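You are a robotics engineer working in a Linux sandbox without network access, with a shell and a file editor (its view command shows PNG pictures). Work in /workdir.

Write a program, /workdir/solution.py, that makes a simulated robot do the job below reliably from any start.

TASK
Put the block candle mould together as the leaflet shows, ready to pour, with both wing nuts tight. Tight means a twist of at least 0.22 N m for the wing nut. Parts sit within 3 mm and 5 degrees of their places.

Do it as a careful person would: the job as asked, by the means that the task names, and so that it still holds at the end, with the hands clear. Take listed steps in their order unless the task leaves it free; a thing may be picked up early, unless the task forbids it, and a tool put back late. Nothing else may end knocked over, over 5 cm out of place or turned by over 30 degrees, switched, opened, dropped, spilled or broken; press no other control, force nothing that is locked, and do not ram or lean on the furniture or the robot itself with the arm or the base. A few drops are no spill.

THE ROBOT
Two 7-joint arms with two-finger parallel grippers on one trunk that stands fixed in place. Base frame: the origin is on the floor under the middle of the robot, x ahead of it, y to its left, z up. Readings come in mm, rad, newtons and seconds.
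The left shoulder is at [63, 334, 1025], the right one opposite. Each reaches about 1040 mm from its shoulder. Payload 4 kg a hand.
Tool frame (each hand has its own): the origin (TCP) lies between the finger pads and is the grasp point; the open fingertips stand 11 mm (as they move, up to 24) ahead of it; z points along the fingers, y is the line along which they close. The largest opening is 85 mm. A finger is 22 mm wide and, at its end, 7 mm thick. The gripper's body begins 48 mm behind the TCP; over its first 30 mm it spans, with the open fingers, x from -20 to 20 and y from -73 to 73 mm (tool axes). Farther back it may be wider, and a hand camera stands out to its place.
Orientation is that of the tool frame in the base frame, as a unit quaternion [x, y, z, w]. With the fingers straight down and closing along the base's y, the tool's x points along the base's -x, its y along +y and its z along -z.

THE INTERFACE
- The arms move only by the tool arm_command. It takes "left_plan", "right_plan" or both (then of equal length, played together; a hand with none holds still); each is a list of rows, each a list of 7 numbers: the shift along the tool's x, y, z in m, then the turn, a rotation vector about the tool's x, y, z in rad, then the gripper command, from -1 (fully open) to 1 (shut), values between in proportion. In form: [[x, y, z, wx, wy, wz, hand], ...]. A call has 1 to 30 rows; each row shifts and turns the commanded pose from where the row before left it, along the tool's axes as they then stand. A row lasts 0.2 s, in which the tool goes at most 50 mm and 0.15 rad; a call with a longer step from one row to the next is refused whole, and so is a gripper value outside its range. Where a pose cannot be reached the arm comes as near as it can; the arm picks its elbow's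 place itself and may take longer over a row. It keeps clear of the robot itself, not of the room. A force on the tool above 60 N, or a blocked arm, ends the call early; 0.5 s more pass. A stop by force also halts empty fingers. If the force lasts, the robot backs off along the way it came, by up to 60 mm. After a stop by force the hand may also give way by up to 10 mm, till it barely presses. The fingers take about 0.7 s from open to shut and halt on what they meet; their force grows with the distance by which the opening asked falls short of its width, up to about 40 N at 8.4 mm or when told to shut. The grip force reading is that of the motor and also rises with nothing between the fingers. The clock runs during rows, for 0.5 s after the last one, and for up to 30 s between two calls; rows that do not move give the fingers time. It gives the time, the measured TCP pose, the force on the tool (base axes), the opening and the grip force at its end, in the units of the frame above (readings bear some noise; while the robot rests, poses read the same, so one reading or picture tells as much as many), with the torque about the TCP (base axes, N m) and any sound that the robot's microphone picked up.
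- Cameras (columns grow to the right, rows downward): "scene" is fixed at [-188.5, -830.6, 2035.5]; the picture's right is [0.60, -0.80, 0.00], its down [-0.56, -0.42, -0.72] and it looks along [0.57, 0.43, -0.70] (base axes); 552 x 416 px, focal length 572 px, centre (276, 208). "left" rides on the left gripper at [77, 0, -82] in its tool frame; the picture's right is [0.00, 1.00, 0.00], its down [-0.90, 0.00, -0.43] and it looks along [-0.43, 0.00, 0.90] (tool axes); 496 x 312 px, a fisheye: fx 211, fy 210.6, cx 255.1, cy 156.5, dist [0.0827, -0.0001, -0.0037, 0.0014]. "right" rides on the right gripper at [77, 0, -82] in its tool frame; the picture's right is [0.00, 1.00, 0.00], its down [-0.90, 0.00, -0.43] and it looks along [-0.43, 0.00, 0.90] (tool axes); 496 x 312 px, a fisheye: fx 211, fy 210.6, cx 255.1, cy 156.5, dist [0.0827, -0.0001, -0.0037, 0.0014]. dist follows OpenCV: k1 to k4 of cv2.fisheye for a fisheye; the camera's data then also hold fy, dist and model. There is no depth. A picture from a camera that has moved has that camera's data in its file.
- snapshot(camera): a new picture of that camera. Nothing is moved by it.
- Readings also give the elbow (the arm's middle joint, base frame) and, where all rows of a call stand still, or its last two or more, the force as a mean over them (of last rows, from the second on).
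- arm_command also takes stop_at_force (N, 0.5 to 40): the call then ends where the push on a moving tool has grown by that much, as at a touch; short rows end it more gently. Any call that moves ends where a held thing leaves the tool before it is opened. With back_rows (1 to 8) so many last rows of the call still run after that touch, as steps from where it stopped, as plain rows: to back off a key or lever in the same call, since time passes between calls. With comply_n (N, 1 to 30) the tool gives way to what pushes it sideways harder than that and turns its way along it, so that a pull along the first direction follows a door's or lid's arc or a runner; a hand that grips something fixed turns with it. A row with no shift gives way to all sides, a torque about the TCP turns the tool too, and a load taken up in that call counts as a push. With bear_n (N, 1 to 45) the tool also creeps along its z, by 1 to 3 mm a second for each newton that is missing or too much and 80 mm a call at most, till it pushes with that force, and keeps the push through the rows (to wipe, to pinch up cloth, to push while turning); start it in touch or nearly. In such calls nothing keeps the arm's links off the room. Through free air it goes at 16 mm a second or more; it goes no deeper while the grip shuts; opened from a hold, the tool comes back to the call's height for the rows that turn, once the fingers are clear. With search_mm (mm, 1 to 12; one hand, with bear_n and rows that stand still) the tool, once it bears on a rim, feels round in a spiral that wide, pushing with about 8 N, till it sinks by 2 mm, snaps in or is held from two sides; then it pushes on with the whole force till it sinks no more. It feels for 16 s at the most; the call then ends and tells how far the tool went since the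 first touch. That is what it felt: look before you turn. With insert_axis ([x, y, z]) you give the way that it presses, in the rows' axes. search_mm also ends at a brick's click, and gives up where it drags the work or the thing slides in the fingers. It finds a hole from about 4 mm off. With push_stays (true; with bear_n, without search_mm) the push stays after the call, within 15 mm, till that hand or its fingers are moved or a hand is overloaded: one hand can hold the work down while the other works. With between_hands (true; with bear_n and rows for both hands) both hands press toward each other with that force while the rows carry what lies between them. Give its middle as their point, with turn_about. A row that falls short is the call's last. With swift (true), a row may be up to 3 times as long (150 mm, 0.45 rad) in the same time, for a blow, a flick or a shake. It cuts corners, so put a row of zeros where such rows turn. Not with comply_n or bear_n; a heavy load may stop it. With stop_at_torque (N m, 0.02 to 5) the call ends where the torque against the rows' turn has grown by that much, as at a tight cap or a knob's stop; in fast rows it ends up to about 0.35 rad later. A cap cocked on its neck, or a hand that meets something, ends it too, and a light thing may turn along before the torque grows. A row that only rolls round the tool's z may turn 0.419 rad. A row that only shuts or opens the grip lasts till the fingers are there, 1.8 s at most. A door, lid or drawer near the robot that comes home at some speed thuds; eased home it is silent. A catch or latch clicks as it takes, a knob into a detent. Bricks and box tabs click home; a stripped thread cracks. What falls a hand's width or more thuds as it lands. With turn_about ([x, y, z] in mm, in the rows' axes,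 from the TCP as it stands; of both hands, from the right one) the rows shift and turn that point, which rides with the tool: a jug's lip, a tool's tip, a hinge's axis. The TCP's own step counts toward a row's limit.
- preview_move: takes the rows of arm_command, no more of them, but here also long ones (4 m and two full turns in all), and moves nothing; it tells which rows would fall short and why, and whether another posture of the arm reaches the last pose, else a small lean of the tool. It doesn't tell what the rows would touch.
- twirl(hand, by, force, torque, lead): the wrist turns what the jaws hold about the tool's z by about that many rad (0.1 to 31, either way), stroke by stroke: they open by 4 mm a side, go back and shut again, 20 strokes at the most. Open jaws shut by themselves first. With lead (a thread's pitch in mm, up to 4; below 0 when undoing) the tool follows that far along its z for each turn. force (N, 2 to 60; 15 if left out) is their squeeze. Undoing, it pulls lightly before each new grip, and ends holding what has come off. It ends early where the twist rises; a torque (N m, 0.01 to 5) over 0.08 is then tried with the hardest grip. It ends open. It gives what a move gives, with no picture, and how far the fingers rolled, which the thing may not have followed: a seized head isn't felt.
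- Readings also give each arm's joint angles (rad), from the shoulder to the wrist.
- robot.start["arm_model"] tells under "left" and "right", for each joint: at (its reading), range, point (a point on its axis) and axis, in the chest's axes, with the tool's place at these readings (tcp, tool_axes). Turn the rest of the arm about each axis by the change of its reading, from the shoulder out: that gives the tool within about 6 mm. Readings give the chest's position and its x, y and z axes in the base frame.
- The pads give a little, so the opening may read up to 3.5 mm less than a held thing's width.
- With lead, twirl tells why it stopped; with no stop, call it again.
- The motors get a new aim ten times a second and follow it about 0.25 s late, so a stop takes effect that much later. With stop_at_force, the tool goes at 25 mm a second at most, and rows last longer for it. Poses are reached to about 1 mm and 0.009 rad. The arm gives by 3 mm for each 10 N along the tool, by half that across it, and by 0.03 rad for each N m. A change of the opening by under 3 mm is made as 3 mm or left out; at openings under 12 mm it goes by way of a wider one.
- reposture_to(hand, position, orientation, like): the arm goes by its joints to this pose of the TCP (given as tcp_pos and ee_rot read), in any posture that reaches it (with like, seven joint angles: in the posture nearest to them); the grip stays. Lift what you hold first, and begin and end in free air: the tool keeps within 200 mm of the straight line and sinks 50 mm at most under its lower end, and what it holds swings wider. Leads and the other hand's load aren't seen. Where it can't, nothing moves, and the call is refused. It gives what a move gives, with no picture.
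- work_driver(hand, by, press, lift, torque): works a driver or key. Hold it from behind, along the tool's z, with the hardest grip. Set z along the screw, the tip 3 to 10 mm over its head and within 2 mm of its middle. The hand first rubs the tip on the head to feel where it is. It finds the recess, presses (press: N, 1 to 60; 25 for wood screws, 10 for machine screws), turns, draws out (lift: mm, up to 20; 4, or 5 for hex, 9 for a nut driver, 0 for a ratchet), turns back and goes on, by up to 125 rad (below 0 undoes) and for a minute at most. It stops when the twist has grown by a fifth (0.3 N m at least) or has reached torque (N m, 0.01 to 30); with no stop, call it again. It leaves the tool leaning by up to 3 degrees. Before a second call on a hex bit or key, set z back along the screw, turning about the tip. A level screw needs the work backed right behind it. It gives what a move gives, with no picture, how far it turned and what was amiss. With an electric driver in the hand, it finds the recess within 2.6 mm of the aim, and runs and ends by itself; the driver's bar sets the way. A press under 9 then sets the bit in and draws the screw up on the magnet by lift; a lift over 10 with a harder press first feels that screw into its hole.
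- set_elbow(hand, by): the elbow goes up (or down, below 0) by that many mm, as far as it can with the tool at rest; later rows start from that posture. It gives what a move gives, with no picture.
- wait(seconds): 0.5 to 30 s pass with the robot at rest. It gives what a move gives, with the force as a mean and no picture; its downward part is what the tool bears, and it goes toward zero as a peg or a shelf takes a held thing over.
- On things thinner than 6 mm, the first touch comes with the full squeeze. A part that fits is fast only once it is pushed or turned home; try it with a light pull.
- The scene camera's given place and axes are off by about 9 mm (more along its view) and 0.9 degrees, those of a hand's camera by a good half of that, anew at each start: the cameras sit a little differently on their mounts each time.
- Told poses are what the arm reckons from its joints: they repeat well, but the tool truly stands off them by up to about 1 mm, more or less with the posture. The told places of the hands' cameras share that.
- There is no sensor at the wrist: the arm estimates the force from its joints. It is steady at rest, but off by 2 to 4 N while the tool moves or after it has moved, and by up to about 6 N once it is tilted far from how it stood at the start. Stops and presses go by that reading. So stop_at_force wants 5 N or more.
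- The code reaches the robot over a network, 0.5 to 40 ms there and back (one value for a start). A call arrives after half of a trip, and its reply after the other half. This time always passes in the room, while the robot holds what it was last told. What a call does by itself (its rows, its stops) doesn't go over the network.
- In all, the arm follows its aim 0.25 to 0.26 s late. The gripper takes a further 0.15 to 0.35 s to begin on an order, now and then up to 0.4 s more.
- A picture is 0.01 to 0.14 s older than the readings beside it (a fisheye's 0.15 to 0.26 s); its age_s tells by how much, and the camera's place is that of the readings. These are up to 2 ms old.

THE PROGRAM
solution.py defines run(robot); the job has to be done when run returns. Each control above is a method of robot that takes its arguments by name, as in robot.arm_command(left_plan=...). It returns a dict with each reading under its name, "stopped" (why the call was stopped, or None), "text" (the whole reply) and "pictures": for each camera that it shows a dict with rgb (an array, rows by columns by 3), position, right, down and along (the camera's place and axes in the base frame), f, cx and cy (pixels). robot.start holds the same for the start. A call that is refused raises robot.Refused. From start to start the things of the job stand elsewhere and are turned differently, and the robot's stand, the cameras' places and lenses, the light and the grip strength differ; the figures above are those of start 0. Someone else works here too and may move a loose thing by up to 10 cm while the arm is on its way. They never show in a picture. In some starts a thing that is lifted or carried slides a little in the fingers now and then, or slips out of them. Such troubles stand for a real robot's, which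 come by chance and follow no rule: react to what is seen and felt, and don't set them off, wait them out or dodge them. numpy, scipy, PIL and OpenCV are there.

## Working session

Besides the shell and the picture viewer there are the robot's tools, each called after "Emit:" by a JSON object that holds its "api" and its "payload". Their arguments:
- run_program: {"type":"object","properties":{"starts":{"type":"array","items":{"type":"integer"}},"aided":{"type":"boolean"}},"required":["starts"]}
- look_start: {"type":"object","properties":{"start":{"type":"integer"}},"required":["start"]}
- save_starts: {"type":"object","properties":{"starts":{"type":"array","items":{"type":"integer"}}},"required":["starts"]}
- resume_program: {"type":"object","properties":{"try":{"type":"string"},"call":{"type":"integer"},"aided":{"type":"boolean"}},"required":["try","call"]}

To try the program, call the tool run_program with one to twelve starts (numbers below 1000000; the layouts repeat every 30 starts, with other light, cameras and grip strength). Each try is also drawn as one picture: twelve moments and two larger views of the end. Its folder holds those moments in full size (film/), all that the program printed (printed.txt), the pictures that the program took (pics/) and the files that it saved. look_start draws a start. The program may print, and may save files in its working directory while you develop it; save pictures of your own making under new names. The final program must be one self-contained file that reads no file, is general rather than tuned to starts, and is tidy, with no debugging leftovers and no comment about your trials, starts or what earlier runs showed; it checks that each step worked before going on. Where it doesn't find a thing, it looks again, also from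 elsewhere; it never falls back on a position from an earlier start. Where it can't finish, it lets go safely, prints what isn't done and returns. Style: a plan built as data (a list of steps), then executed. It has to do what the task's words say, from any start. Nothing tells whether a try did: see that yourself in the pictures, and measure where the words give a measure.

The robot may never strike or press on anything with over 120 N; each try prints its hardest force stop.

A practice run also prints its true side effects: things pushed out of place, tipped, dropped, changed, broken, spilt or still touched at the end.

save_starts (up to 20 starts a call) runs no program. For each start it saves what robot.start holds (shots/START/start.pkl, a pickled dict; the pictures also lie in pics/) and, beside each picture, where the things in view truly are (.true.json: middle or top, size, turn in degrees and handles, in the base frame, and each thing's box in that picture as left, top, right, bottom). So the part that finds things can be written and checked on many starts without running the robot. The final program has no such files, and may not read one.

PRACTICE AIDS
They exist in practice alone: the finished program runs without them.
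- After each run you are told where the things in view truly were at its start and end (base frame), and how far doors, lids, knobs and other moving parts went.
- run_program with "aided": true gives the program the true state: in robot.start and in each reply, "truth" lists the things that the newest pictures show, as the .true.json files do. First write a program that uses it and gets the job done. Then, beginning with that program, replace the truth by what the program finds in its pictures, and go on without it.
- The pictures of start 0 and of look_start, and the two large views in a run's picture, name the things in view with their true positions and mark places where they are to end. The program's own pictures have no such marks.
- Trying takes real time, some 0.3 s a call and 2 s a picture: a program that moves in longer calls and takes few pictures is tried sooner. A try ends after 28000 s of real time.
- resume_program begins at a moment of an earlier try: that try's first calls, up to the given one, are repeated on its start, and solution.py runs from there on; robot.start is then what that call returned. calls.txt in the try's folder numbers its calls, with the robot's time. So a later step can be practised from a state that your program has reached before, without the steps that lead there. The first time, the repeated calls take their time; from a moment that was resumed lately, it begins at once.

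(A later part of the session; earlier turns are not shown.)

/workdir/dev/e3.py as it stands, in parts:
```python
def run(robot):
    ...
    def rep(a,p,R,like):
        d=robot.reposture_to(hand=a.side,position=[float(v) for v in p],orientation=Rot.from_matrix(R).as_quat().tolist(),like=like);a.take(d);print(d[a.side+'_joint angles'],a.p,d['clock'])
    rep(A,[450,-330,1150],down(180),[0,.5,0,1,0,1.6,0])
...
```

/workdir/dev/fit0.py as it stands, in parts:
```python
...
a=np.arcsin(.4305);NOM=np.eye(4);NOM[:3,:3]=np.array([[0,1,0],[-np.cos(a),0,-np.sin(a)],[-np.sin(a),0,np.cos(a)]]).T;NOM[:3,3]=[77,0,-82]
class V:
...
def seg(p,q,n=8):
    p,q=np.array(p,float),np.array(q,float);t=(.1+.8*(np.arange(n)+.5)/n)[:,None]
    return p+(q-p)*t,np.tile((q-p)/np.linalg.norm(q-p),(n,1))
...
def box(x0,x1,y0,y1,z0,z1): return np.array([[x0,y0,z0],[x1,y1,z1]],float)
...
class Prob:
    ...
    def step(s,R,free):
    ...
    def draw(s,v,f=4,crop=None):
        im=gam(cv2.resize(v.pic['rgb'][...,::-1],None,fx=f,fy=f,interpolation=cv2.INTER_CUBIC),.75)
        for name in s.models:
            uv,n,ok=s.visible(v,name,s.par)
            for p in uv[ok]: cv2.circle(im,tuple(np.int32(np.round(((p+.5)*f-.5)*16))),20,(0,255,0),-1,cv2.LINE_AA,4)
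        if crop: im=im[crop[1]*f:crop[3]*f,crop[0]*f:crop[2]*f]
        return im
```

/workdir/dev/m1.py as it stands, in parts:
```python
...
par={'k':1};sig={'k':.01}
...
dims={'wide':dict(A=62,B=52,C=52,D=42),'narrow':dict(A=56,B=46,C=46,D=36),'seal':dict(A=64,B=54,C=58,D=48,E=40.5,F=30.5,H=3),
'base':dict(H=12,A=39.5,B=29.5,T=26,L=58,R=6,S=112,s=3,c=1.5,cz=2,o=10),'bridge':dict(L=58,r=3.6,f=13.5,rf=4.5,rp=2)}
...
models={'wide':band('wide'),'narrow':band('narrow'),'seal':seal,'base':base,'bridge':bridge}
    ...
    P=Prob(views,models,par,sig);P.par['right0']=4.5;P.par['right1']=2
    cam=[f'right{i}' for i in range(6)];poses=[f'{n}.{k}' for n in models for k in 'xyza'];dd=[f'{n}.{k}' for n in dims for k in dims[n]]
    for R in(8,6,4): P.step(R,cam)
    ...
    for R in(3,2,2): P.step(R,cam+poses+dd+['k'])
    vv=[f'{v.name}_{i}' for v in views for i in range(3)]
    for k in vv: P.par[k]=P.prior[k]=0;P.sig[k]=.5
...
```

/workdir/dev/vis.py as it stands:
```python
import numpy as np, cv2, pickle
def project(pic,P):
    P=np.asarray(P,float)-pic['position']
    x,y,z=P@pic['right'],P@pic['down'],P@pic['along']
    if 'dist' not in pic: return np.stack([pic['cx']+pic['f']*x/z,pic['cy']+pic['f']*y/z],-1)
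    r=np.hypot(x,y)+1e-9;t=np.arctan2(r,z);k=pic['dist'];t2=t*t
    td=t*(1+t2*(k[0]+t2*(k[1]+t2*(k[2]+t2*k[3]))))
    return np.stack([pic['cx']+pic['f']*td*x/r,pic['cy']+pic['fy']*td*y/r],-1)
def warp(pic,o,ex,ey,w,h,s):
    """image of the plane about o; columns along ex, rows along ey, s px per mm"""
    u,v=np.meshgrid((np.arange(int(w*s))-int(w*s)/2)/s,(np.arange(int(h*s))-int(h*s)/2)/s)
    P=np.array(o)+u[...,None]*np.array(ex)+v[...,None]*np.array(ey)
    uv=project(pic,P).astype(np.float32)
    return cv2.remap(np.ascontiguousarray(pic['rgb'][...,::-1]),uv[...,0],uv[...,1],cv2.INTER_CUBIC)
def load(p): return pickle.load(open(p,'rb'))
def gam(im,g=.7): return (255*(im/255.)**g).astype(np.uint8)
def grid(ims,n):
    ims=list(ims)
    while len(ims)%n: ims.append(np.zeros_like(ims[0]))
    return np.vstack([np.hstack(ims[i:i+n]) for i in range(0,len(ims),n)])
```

Emit:
{"api": "run_program", "payload": {"starts": [4]}}

```text
start 4: the program ran to its end; ended at 277 s after 194 calls; force stops 0; side effects: none; picture: runs/006_start4/film.png
truly, at the start (base frame, mm): mould base middle [617.0, -214.0, 967.0], turned -74.0 degrees; mould seal middle [665.0, -46.0, 906.0], turned -88.0 degrees; mould half middle [683.0, 57.0, 945.0], turned -67.0 degrees; mould half middle [569.0, 157.0, 945.0], turned 102.0 degrees; wide clamp band middle [571.0, -14.0, 907.0], turned -107.0 degrees; narrow clamp band middle [558.0, 77.0, 907.0], turned -73.0 degrees; mould bridge middle [577.0, -455.0, 921.0], turned -91.0 degrees; wick pin middle [717.0, -407.0, 968.0], turned -91.0 degrees; filling funnel middle [717.0, -497.0, 963.0], turned -91.0 degrees; wing nut middle [643.0, -411.0, 918.0], turned -99.0 degrees; wing nut middle [641.0, -501.0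, 918.0], turned -83.0 degrees; leaflet middle [826.0, 54.0, 1033.0], turned -90.0 degrees
truly, at the end (base frame, mm): mould base middle [617.0, -214.0, 967.0], turned -74.0 degrees; mould seal middle [665.0, -46.0, 906.0], turned -88.0 degrees; mould half middle [683.0, 57.0, 945.0], turned -67.0 degrees; mould half middle [569.0, 157.0, 945.0], turned 102.0 degrees; wide clamp band middle [569.0, -15.0, 907.0], turned -107.0 degrees; narrow clamp band middle [558.0, 77.0, 907.0], turned -73.0 degrees; mould bridge middle [547.0, -455.0, 921.0], turned -102.0 degrees; wick pin middle [707.0, -413.0, 968.0], turned -93.0 degrees; filling funnel middle [703.0, -502.0, 963.0], turned -93.0 degrees; wing nut middle [633.0, -414.0, 918.0], turned -101.0 degrees; wing nut middle [628.0, -504.0, 918.0], turned -85.0 degrees; leaflet middle [826.0, 54.0, 1033.0], turned -90.0 degrees; top black chest drawer middle [649.0, -190.0, 765.0], slid to 0.0 (shut 0.0, open 353.0)
truly, parts that move: top black chest drawer slides from 0 (shut) to 353 (open) mm: 0 at the start, 0 to 0 on the way, 0 at the end; second black chest drawer slides from 0 (shut) to 353 (open) mm: 0 at the start, 0 to 0 on the way, 0 at the end
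r [-0.5 -0.1 -0.7] [-0.07 -0.14 -0.04] f [ 1.4 -0.4 -0.2] w 85.1 t 211.2 []
right move [ 623.5   15.3 1080. ] err [-0.8  0.9  0.4] [0.07 0.14 0.04] f [ 1.2 -0.1  0.7] w 85.1 t 212.0 []
right move [ 505.4  133.9 1080. ] err [ 1.2 -1.1 -1.1] [-0.28 -0.02 -0.13] f [ 0.4 -0.4  0.6] w 85.1 t 214.4 []
right move [505.4 133.9 984. ] err [-0.1 -0.1 -0. ] [-0.26 -0.13 -0.14] f [ 2.4 -0.2  0.4] w 85.1 t 215.6 []
right move [ 505.3  133.8 1080. ] err [-0.4  0.4  0. ] [0.29 0.28 0.08] f [ 0.8 -1.   1. ] w 85.1 t 219.0 []
right move [ 520.6  139.4 1080. ] err [ 0.7 -0.4  0.1] [ 0.01 -0.23 -0.19] f [ 1.1 -1.3 -0.6] w 85.1 t 222.4 []
right move [520.6 139.4 928.4] err [ 0.1  0.  91.3] [ 0.1  -0.29 -0.1 ] f [ 1.3 -0.6  0.8] w 85.1 t 223.3 []
right move [ 520.7  139.4 1080. ] err [ 0.6 -0.2  0.2] [-0.2   0.21 -0.01] f [1.2 0.3 1.2] w 85.1 t 225.8 []
right move [ 569.    92.3 1080. ] err [-0.8  0.3 -0.6] [ 0.29 -0.15  0.39] f [1.  0.2 0.8] w 85.1 t 228.8 []
right move [569.   92.3 951.5] err [ 0.2 -0.6  0.6] [0.33 0.07 0.04] f [ 1.  -0.9  0. ] w 85.1 t 230.1 []
right move [ 569.2   91.7 1080. ] err [ 0.   1.3 -0.2] [-0.52  0.16 -0.09] f [ 2.  -0.4  1.1] w 85.1 t 232.9 []
right move [ 525.6   95.  1080. ] err [ 0.4 -0.5 -0.6] [ 0.27 -0.16 -0.1 ] f [ 1.6  0.3 -0.3] w 85.1 t 234.7 []
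right move [525.6  95.  961.3] err [-0.1 -0.3 -0.3] [-0.12 -0.07 -0.01] f [1.4 0.6 0. ] w 85.1 t 235.8 []
right move [ 525.5   94.7 1080. ] err [-0.2  0.7  0.8] [0.   0.12 0.16] f [1.2 1.  0.9] w 85.1 t 238.6 []
right move [ 480  -70 1100] err [-0.2  0.4 -0.1] [-0.11 -0.11 -0.23] f [-1.5  1.1  1.1] w 85.1 t 241.3 []
[-0.019, 0.19, -0.119, 1.314, 0.023, 1.639, -0.091] [ 449.7  300.3 1149.8] 251.0
right move [ 480  -70 1100] err [-0.2  0.4  0.1] [-0.11 -0.23 -0.11] f [-1.9  0.   0.7] w 85.1 t 251.8 []
grip 85 -> 85.1 0.0 [-1.6  0.1  0.7]
left move [ 480.   78. 1095.] err [ 1.1 -0.2 -0.4] [-0.11 -0.    0.11] f [-0.5  0.8  3.3] w 85.1 t 256.6 []
right move [ 480  -70 1100] err [ 0.1 -1.   0.2] [-0.16  0.32  0.4 ] f [-0.3 -1.8 -1.4] w 85.1 t 261.5 []
grip 85 -> 85.1 0.0 [-0.3 -1.9 -1.7]
right move [ 480  -70 1100] err [-0.7 -0.6  0.6] [ 0.24 -0.08  0.32] f [ 0.  -1.6 -1.3] w 85.1 t 264.5 []
grip 40 -> 40.3 0.1 [ 0.2 -1.3 -0.9]
right move [ 480  -70 1100] err [0.1 0.1 0.2] [ 0.08 -0.08 -0.08] f [ 0.3 -1.5 -0.9] w 40.3 t 268.1 []
grip 0 -> 0.0 25.7 [ 0.1 -1.2 -0.8]
right move [ 480  -70 1100] err [-0.2 -1.  -0.2] [ 0.09 -0.27 83.12] f [ 1.4 -0.4 -1.4] w 0.0 t 274.3 []
grip 0 -> 0.0 26.3 [ 1.4 -0.4 -1.3]
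```

```bash
cd /workdir; grep -n "STOP" runs/006_start4/printed.txt; python3 -c "
import sys;sys.path.insert(0,'dev')
from vis import *
def crop(n,f=3):
    im=cv2.imread(f'runs/006_start4/{n}.png')
    im=gam(cv2.resize(im[30:200,165:335],None,fx=f,fy=f,interpolation=cv2.INTER_CUBIC),.75)
    cv2.putText(im,n,(5,20),0,.7,(0,255,0),2);return im
cv2.imwrite('view/a.png',grid([crop(n) for n in 'base0 base1 rod0 nut0 nut1 nut3 pin0 pin1 funnel0'.split()],3))
cv2.imwrite('view/b.png',grid([crop(n) for n in 'funnel1 funnel2 wide0 wide1 narrow1 half1 half2 halfb0 halfb2'.split()],3))
"
```

```text
32:STOP stopped in row 3 (right hand): the held thing left the tool; the commanded pose is now the measured one
```

View /workdir/view/a.png

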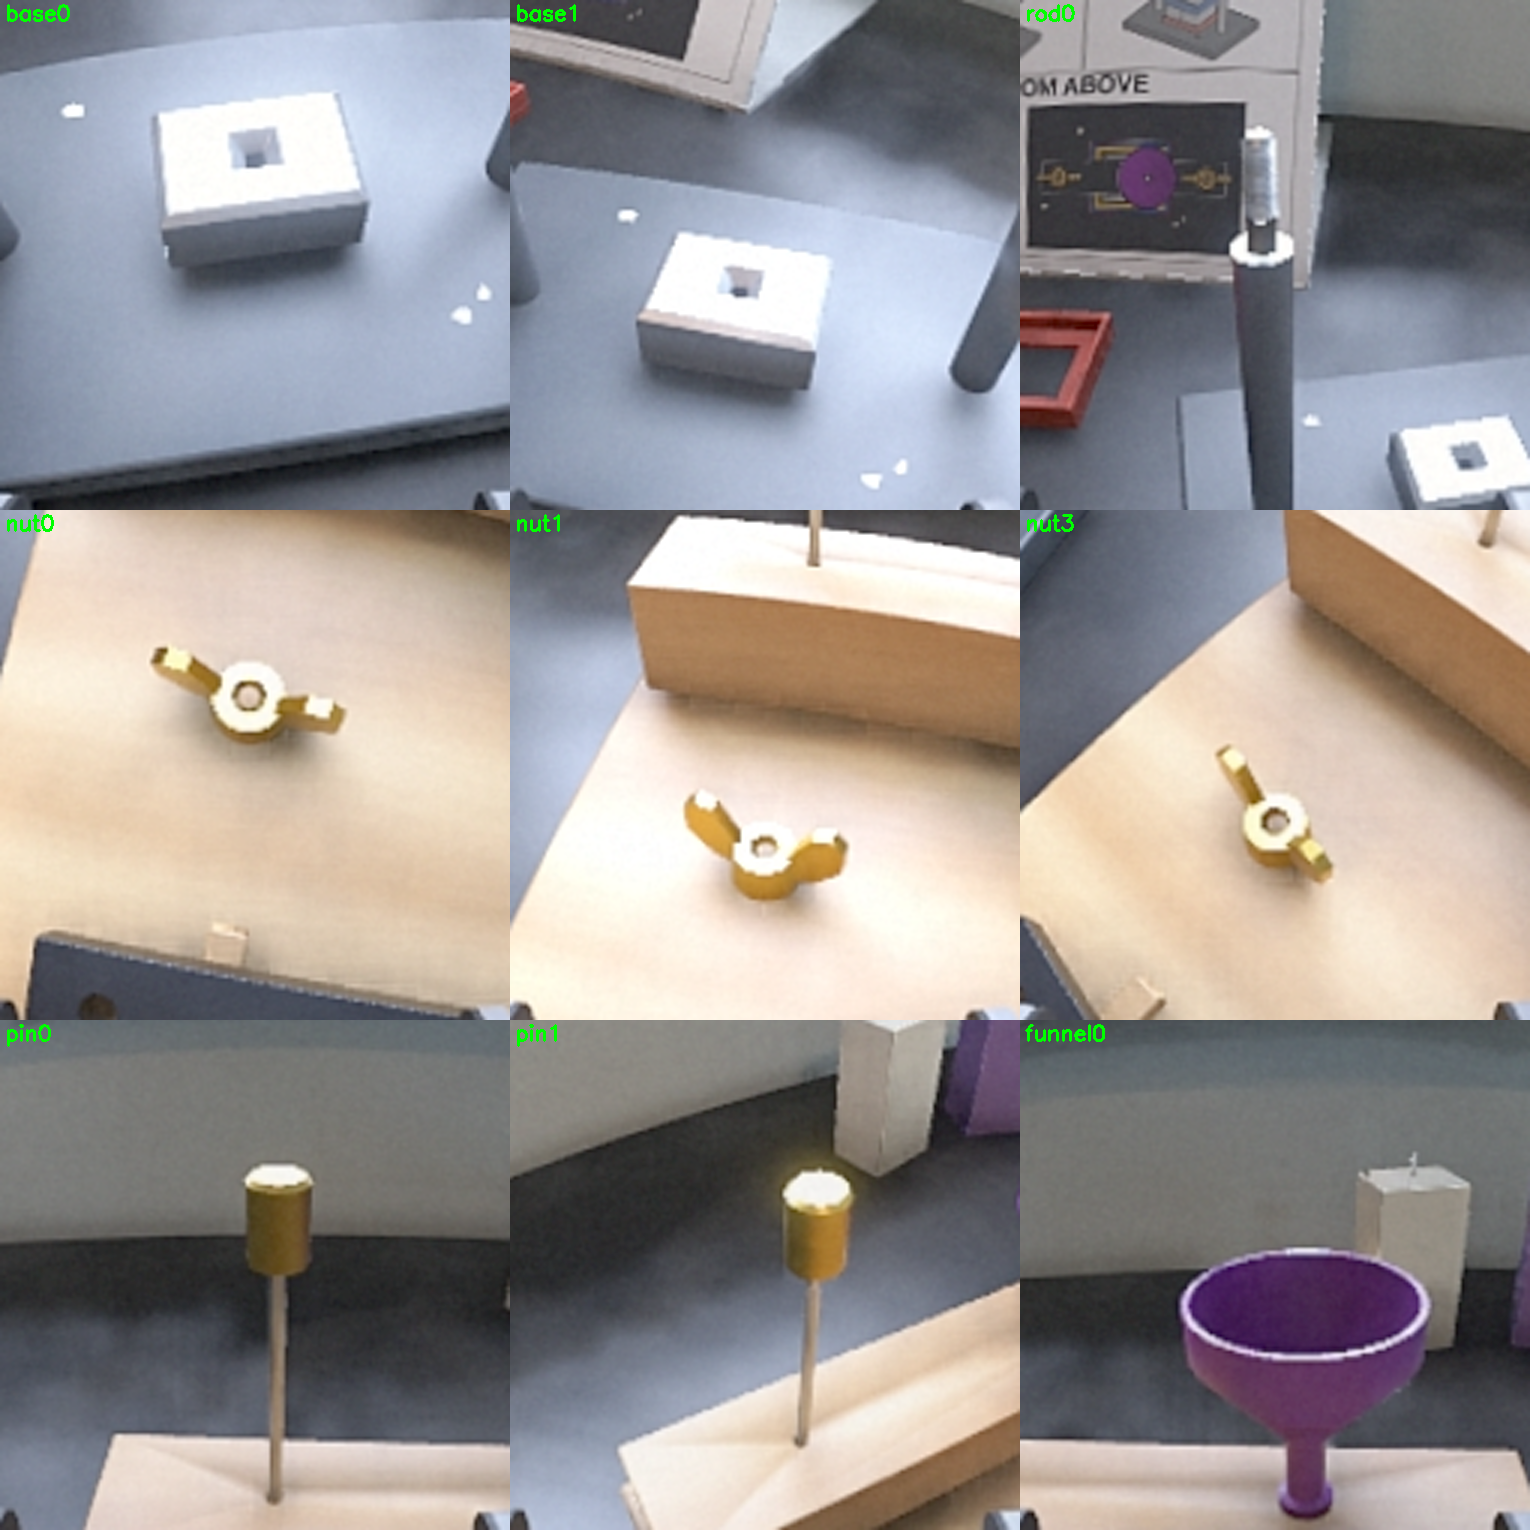

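View /workdir/view/b.png

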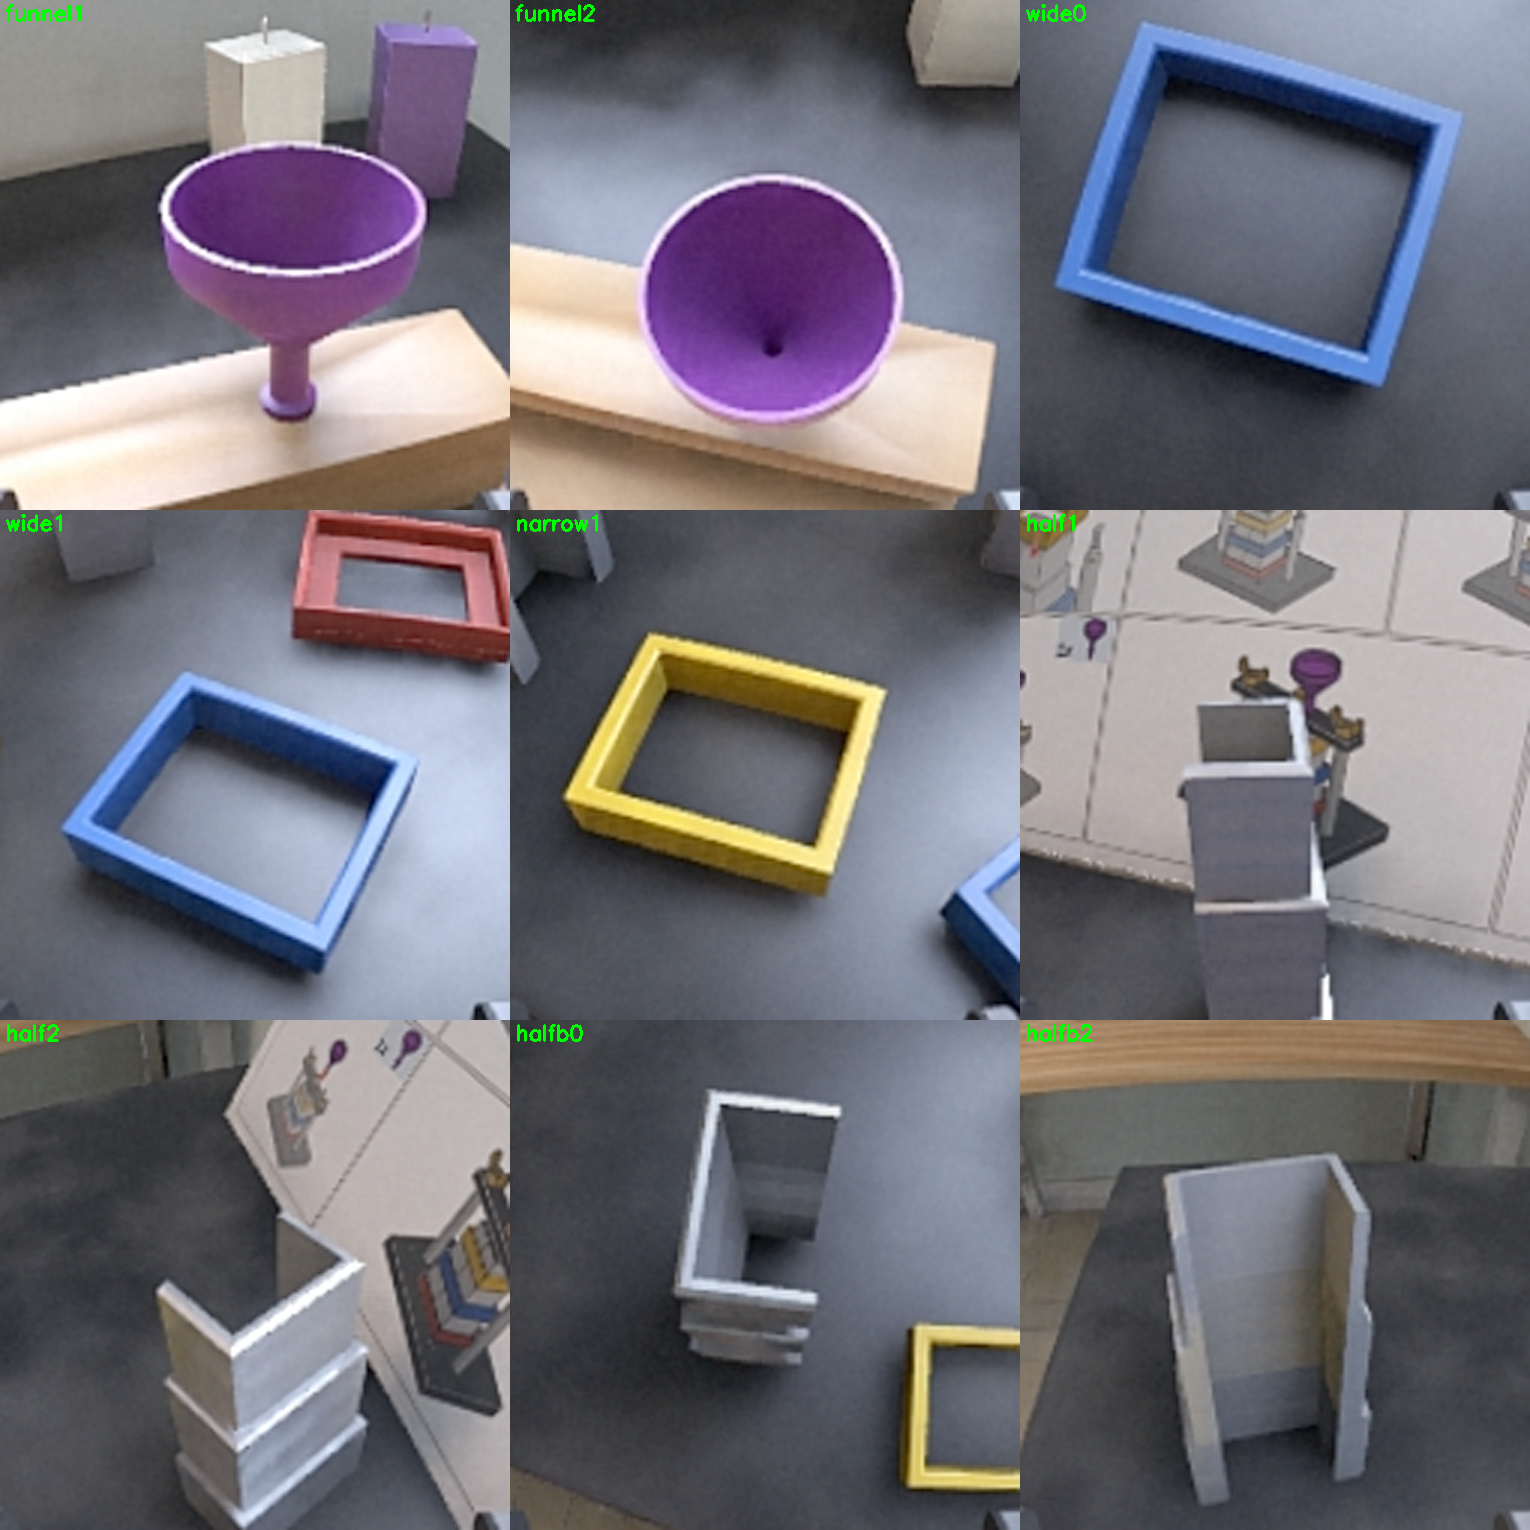

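```bash
cd /workdir; sed -n 26,36p runs/006_start4/printed.txt | cut -c1-150; cat > dev/m2.py <<'E'
import sys;sys.path.insert(0,'dev')
from m1 import *
def U(xo,xi,yo,yi,z,inner=True):
    E=[seg((0,yo,z),(xo,yo,z),5),seg((0,-yo,z),(xo,-yo,z),5),seg((xo,-yo,z),(xo,yo,z))]
    if inner:E+=[seg((0,yi,z),(xi,yi,z),5),seg((0,-yi,z),(xi,-yi,z),5),seg((xi,-yi,z),(xi,yi,z))]
    return E
def half(q,eye):
    g=lambda k:q['half.'+k];xi,yi=g('xi'),g('yi');E=[];B=[];z0=0
    for i,z1 in enumerate([g('z1'),g('z2'),90]):
        xo,yo=g(f'x{i}'),g(f'y{i}')
        E+=U(xo,xi,yo,yi,z1-g('c')*(1 if i<2 else .5),False)
        if i==2:E+=U(xo,xi,yo,yi,z1)[3:]
        E+=U(xo,xi,yo,yi,z0,i==0)
        for k in(-1,1): E+=[seg((xo,k*yo,z0),(xo,k*yo,z1),5),seg((0,k*yo,z0),(0,k*yo,z1),5),seg((0,k*yi,z0),(0,k*yi,z1),5)]
        zz=z1-g('c')*(1 if i<2 else .5)
        B+=[box(0,xo,yi,yo,0,zz),box(0,xo,-yo,-yi,0,zz),box(xi,xo,-yo,yo,0,zz)];z0=z1
    return E,B
views=[V(f,True) for f in sorted(glob.glob('runs/006_start4/*.pkl'))];views=[v for v in views if v.side=='right' and not v.name.startswith('own')]
p1=pickle.load(open('dev/par1.pkl','rb'));p1={k:v for k,v in p1.items() if '_' not in k}
md={k:models[k] for k in['base','seal','narrow']};md['halfa']=half;md['halfb']=half
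for n,(x,y,a) in{'halfa':(683,57,-67),'halfb':(569,157,102)}.items():
    for k,v,sg in zip('xyza',(x-14*np.cos(np.radians(a))+1,y-14*np.sin(np.radians(a)),900,a),(1,1,.3,.5)): par[f'{n}.{k}']=p1[f'{n}.{k}']=v;sig[f'{n}.{k}']=sg
hd=dict(xi=20.2,yi=15.2,x0=28.5,y0=23.5,x1=26,y1=21,x2=23,y2=18,z1=27,z2=60,c=1)
for k,v in hd.items(): par['half.'+k]=p1['half.'+k]=v;sig['half.'+k]=3
bd=dict(H=14,A=39.5,B=29.5,T=30,L=58,R=6,S=109,s=3,c=1.5,cz=3,o=10)
for k,v in bd.items(): par['base.'+k]=p1['base.'+k]=v
P=Prob(views,md,par,sig);P.par=p1;p1['k']=1
cam=[f'right{i}' for i in range(6)];poses=[f'{n}.{k}' for n in md for k in 'xyza'];dd=[f'{n}.{k}' for n in ['base','seal','narrow'] for k in dims[n]]+['half.'+k for k in hd]
for R in(3,3,2): P.step(R,cam+poses)
for R in(3,2,2): P.step(R,cam+poses+dd)
vv=[f'{v.name}_{i}' for v in views for i in range(3)]
for k in vv: P.par[k]=P.prior[k]=0;P.sig[k]=.5
for R in(2,1.5,1.5): P.step(R,cam+poses+dd+vv)
print({k:round(float(v),2) for k,v in P.par.items() if '_' not in k and 'left' not in k and 'bridge' not in k})
print(np.array([P.par[k] for k in vv]).reshape(-1,3).std(0))
pickle.dump(P.par,open(f'dev/par2.pkl','wb'))
cv2.imwrite('view/a.png',grid([P.draw(v,4,(190,40,320,220)) for v in views if v.name in('base0','half1','half2','halfb0','halfb2','rod0')],3))
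def fixed(v):
    C=P.cam(v,P.par);p=dict(v.pic);p.update(position=C[:3,3],right=C[:3,0],down=C[:3,1],along=C[:3,2]);return p
def side(name,c,z,w,h,s,yaw=None,off=0):
    v=[v for v in views if v.name==name][0];p=fixed(v);d=np.array(c)-p['position'][:2];d/=np.linalg.norm(d)
    ex=np.array([d[1],-d[0],0]) if yaw is None else np.array([np.cos(np.radians(yaw)),np.sin(np.radians(yaw)),0])
    im=gam(warp(p,np.array([*c,z])+off*np.array([-ex[1],ex[0],0]),ex,[0,0,-1],w,h,s),.75);H,W=im.shape[:2]
    for x in range(-100,101,5):
        for y in range(-100,101,5): cv2.drawMarker(im,(int(W/2+x*s),int(H/2+y*s)),(0,255,0) if x or y else (0,0,255),0,7 if x%10==0 and y%10==0 else 2)
    cv2.putText(im,f'{name} {z}',(5,20),0,.6,(0,255,0),2);return im
cv2.imwrite('view/b.png',np.hstack([side('pin0',(708,-413),985,30,100,9),side('funnel0',(704,-502),965,56,100,9),side('rod0',(602.3,-158),1000,30,100,9),side('nut1',(644,-411),920,50,100,9,-99)]))
E
python3 dev/m2.py
```

```text
right move [ 584.9 -145.5 1080. ] err [-0.2  0.8 -0.2] [-0.14  0.29  0.12] f [-0.1  0.8 -0.4] w 85.1 t 67.4 []
right move [ 584.9 -145.5 1055.3] err [-0.4 -0.4  0.1] [ 0.18 -0.19  0.23] f [ 1.4 -0.3 -0.4] w 85.1 t 68.1 []
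right move [ 584.5 -145.9 1080. ] err [ 0.2  0.6 -0.7] [-0.07  0.15 -0.11] f [ 0.8  0.8 -0.7] w 85.1 t 70.3 []
right move [ 584.7 -145.3 1079.3] err [ 0.3 -0.8  0.1] [0. 0. 0.] f [ 0.9  0.9 -0.3] w 85.1 t 71.1 []
right move [ 571.7 -423.6 1070. ] err [-0.4  0.5  1. ] [-0.15 -0.13 -0.47] f [ 0.  -0.3  0.3] w 85.1 t 73.9 []
right move [ 571.7 -423.6  923. ] err [ 3.6  1.8 11.4] [-1.04 -1.15  0.4 ] f [ 0.9 -0.9 21. ] w 86.5 t 75.2 []
STOP stopped in row 3 (right hand): the held thing left the tool; the commanded pose is now the measured one
right move [ 575.3 -421.8 1070. ] err [ -2.2  -2.1 -70.4] [1.16 1.17 0.1 ] f [ 0.7 -0.5 -0.5] w 85.1 t 77.7 []
right move [ 582.8 -421.6 1070. ] err [-0.7 -0.6  0.2] [-0.11  0.01 -0.1 ] f [ 1.6 -1.7  0.6] w 85.1 t 80.2 []
right move [ 582.8 -421.6  893.5] err [ 9.7  1.  28.7] [ 0.09 -2.5   0.93] f [ 4.3  1.4 48.4] w 86.8 t 82.2 []
right move [ 592.5 -420.6 1070. ] err [ -3.3  -0.8 -28.2] [-0.01  2.62 -0.92] f [0.5 0.2 0.6] w 85.1 t 85.3 []
R 3 n 4954 med 0.548
R 3 n 4991 med 0.495
R 2 n 4939 med 0.446
R 3 n 4989 med 0.412
R 2 n 4908 med 0.371
R 2 n 4895 med 0.368
R 2 n 4905 med 0.229
R 1.5 n 4906 med 0.219
R 1.5 n 4930 med 0.212
{'k': 1.0, 'right0': 6.5, 'right1': 0.89, 'right2': 0.83, 'right3': -0.16, 'right4': -0.41, 'right5': -0.14, 'base.x': 617.98, 'base.y': -214.26, 'base.z': 900.11, 'base.a': -74.33, 'seal.x': 665.13, 'seal.y': -45.5, 'seal.z': 899.87, 'seal.a': -87.68, 'wide.x': 571.99, 'wide.y': -14.33, 'wide.z': 900.06, 'wide.a': -107.43, 'narrow.x': 557.76, 'narrow.y': 77.78, 'narrow.z': 899.68, 'narrow.a': -72.59, 'wide.A': 61.36, 'wide.B': 51.95, 'wide.C': 52.93, 'wide.D': 44.23, 'narrow.A': 55.99, 'narrow.B': 45.87, 'narrow.C': 47.76, 'narrow.D': 37.42, 'seal.A': 63.9, 'seal.B': 52.97, 'seal.C': 58.39, 'seal.D': 49.35, 'seal.E':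 40.91, 'seal.F': 32.0, 'seal.H': 4.28, 'base.H': 14.99, 'base.A': 39.01, 'base.B': 28.97, 'base.T': 31.84, 'base.L': 58.24, 'base.R': 6.01, 'base.S': 110.2, 'base.s': 3.04, 'base.c': 1.5, 'base.cz': 2.37, 'base.o': 9.45, 'halfa.x': 677.74, 'halfa.y': 71.14, 'halfa.z': 899.99, 'halfa.a': -66.71, 'halfb.x': 571.82, 'halfb.y': 143.64, 'halfb.z': 900.03, 'halfb.a': 102.41, 'half.xi': 20.17, 'half.yi': 15.2, 'half.x0': 28.64, 'half.y0': 23.61, 'half.x1': 26.12, 'half.y1': 21.23, 'half.x2': 23.05, 'half.y2': 18.19, 'half.z1': 28.06, 'half.z2': 61.74, 'half.c': 0.89}
[0.35 0.25 0.29]
```

View /workdir/view/a.png

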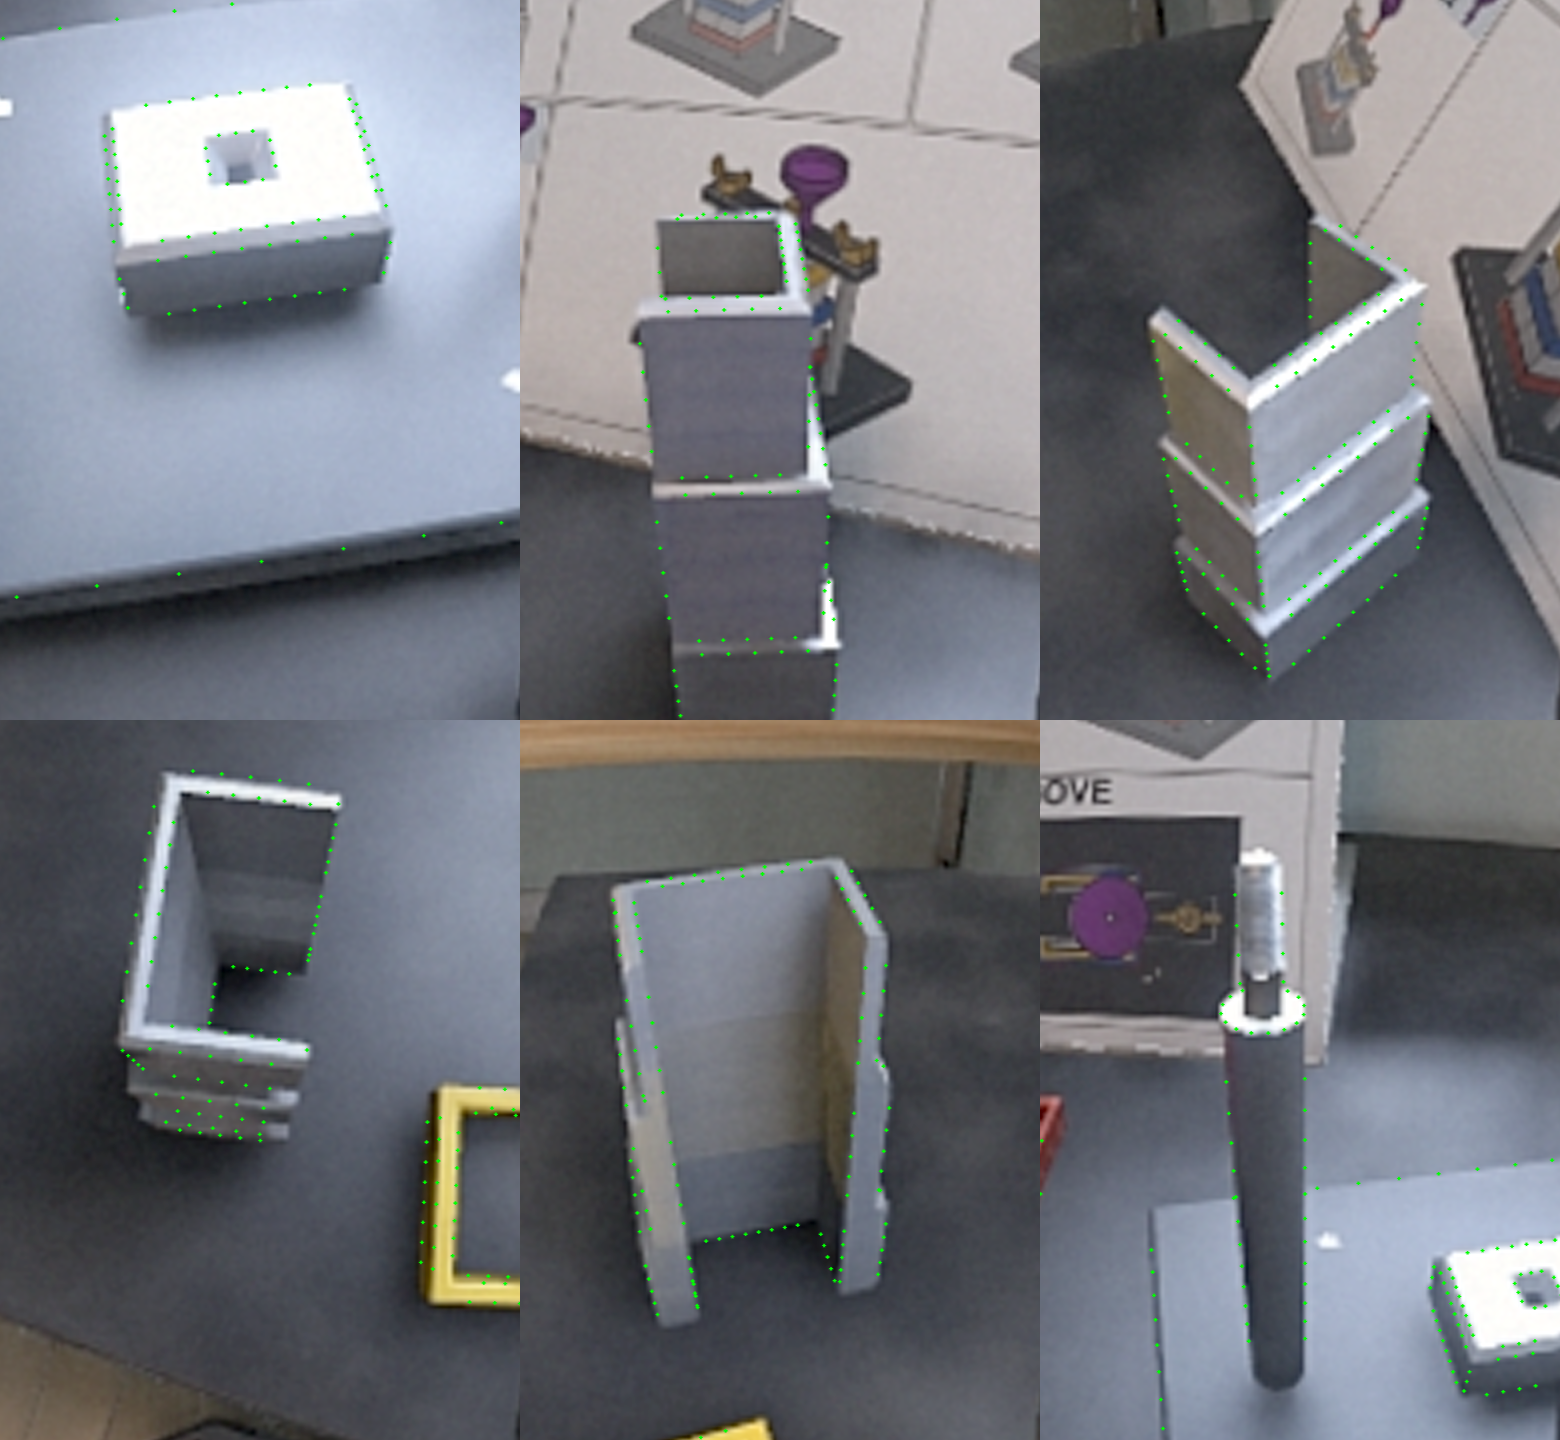

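View /workdir/view/b.png

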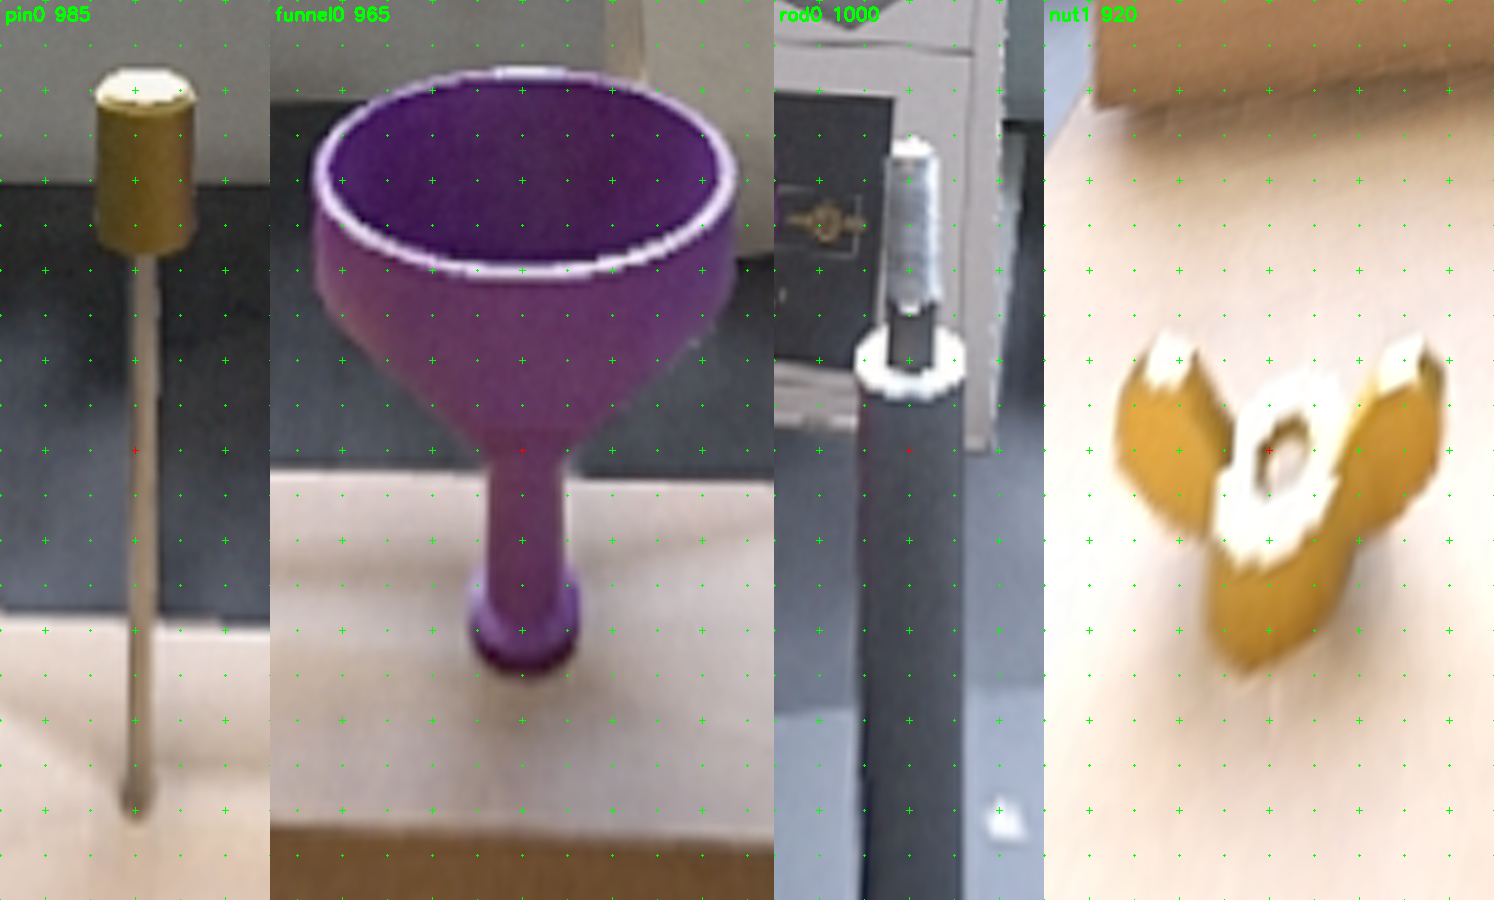

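```bash
cd /workdir
cat > dev/m3.py <<'E'
import sys;sys.path.insert(0,'dev')
from vis import *
ims=[]
for k in range(4):
    d=load(f'runs/006_start4/hand{k}.pkl');p,R,w=load(f'runs/006_start4/other{k}.pk')
    ex=R[:,0] if k==0 else R[:,1];s=3.5
    im=gam(warp(d['pic'],p-R[:,2]*70,ex,R[:,2],210,210,s),.5);H,W=im.shape[:2]
    for x in range(-100,101,10):
        for y in range(-100,101,10): cv2.drawMarker(im,(int(W/2+x*s),int(H/2+y*s)),(0,255,0) if x or y!=70 else (0,0,255),0,7 if x%50==0 and (y-70)%50==0 else 2)
    ims.append(im)
cv2.imwrite('view/a.png',grid(ims,2))
E
python3 dev/m3.py
```

```text
(no output)
```

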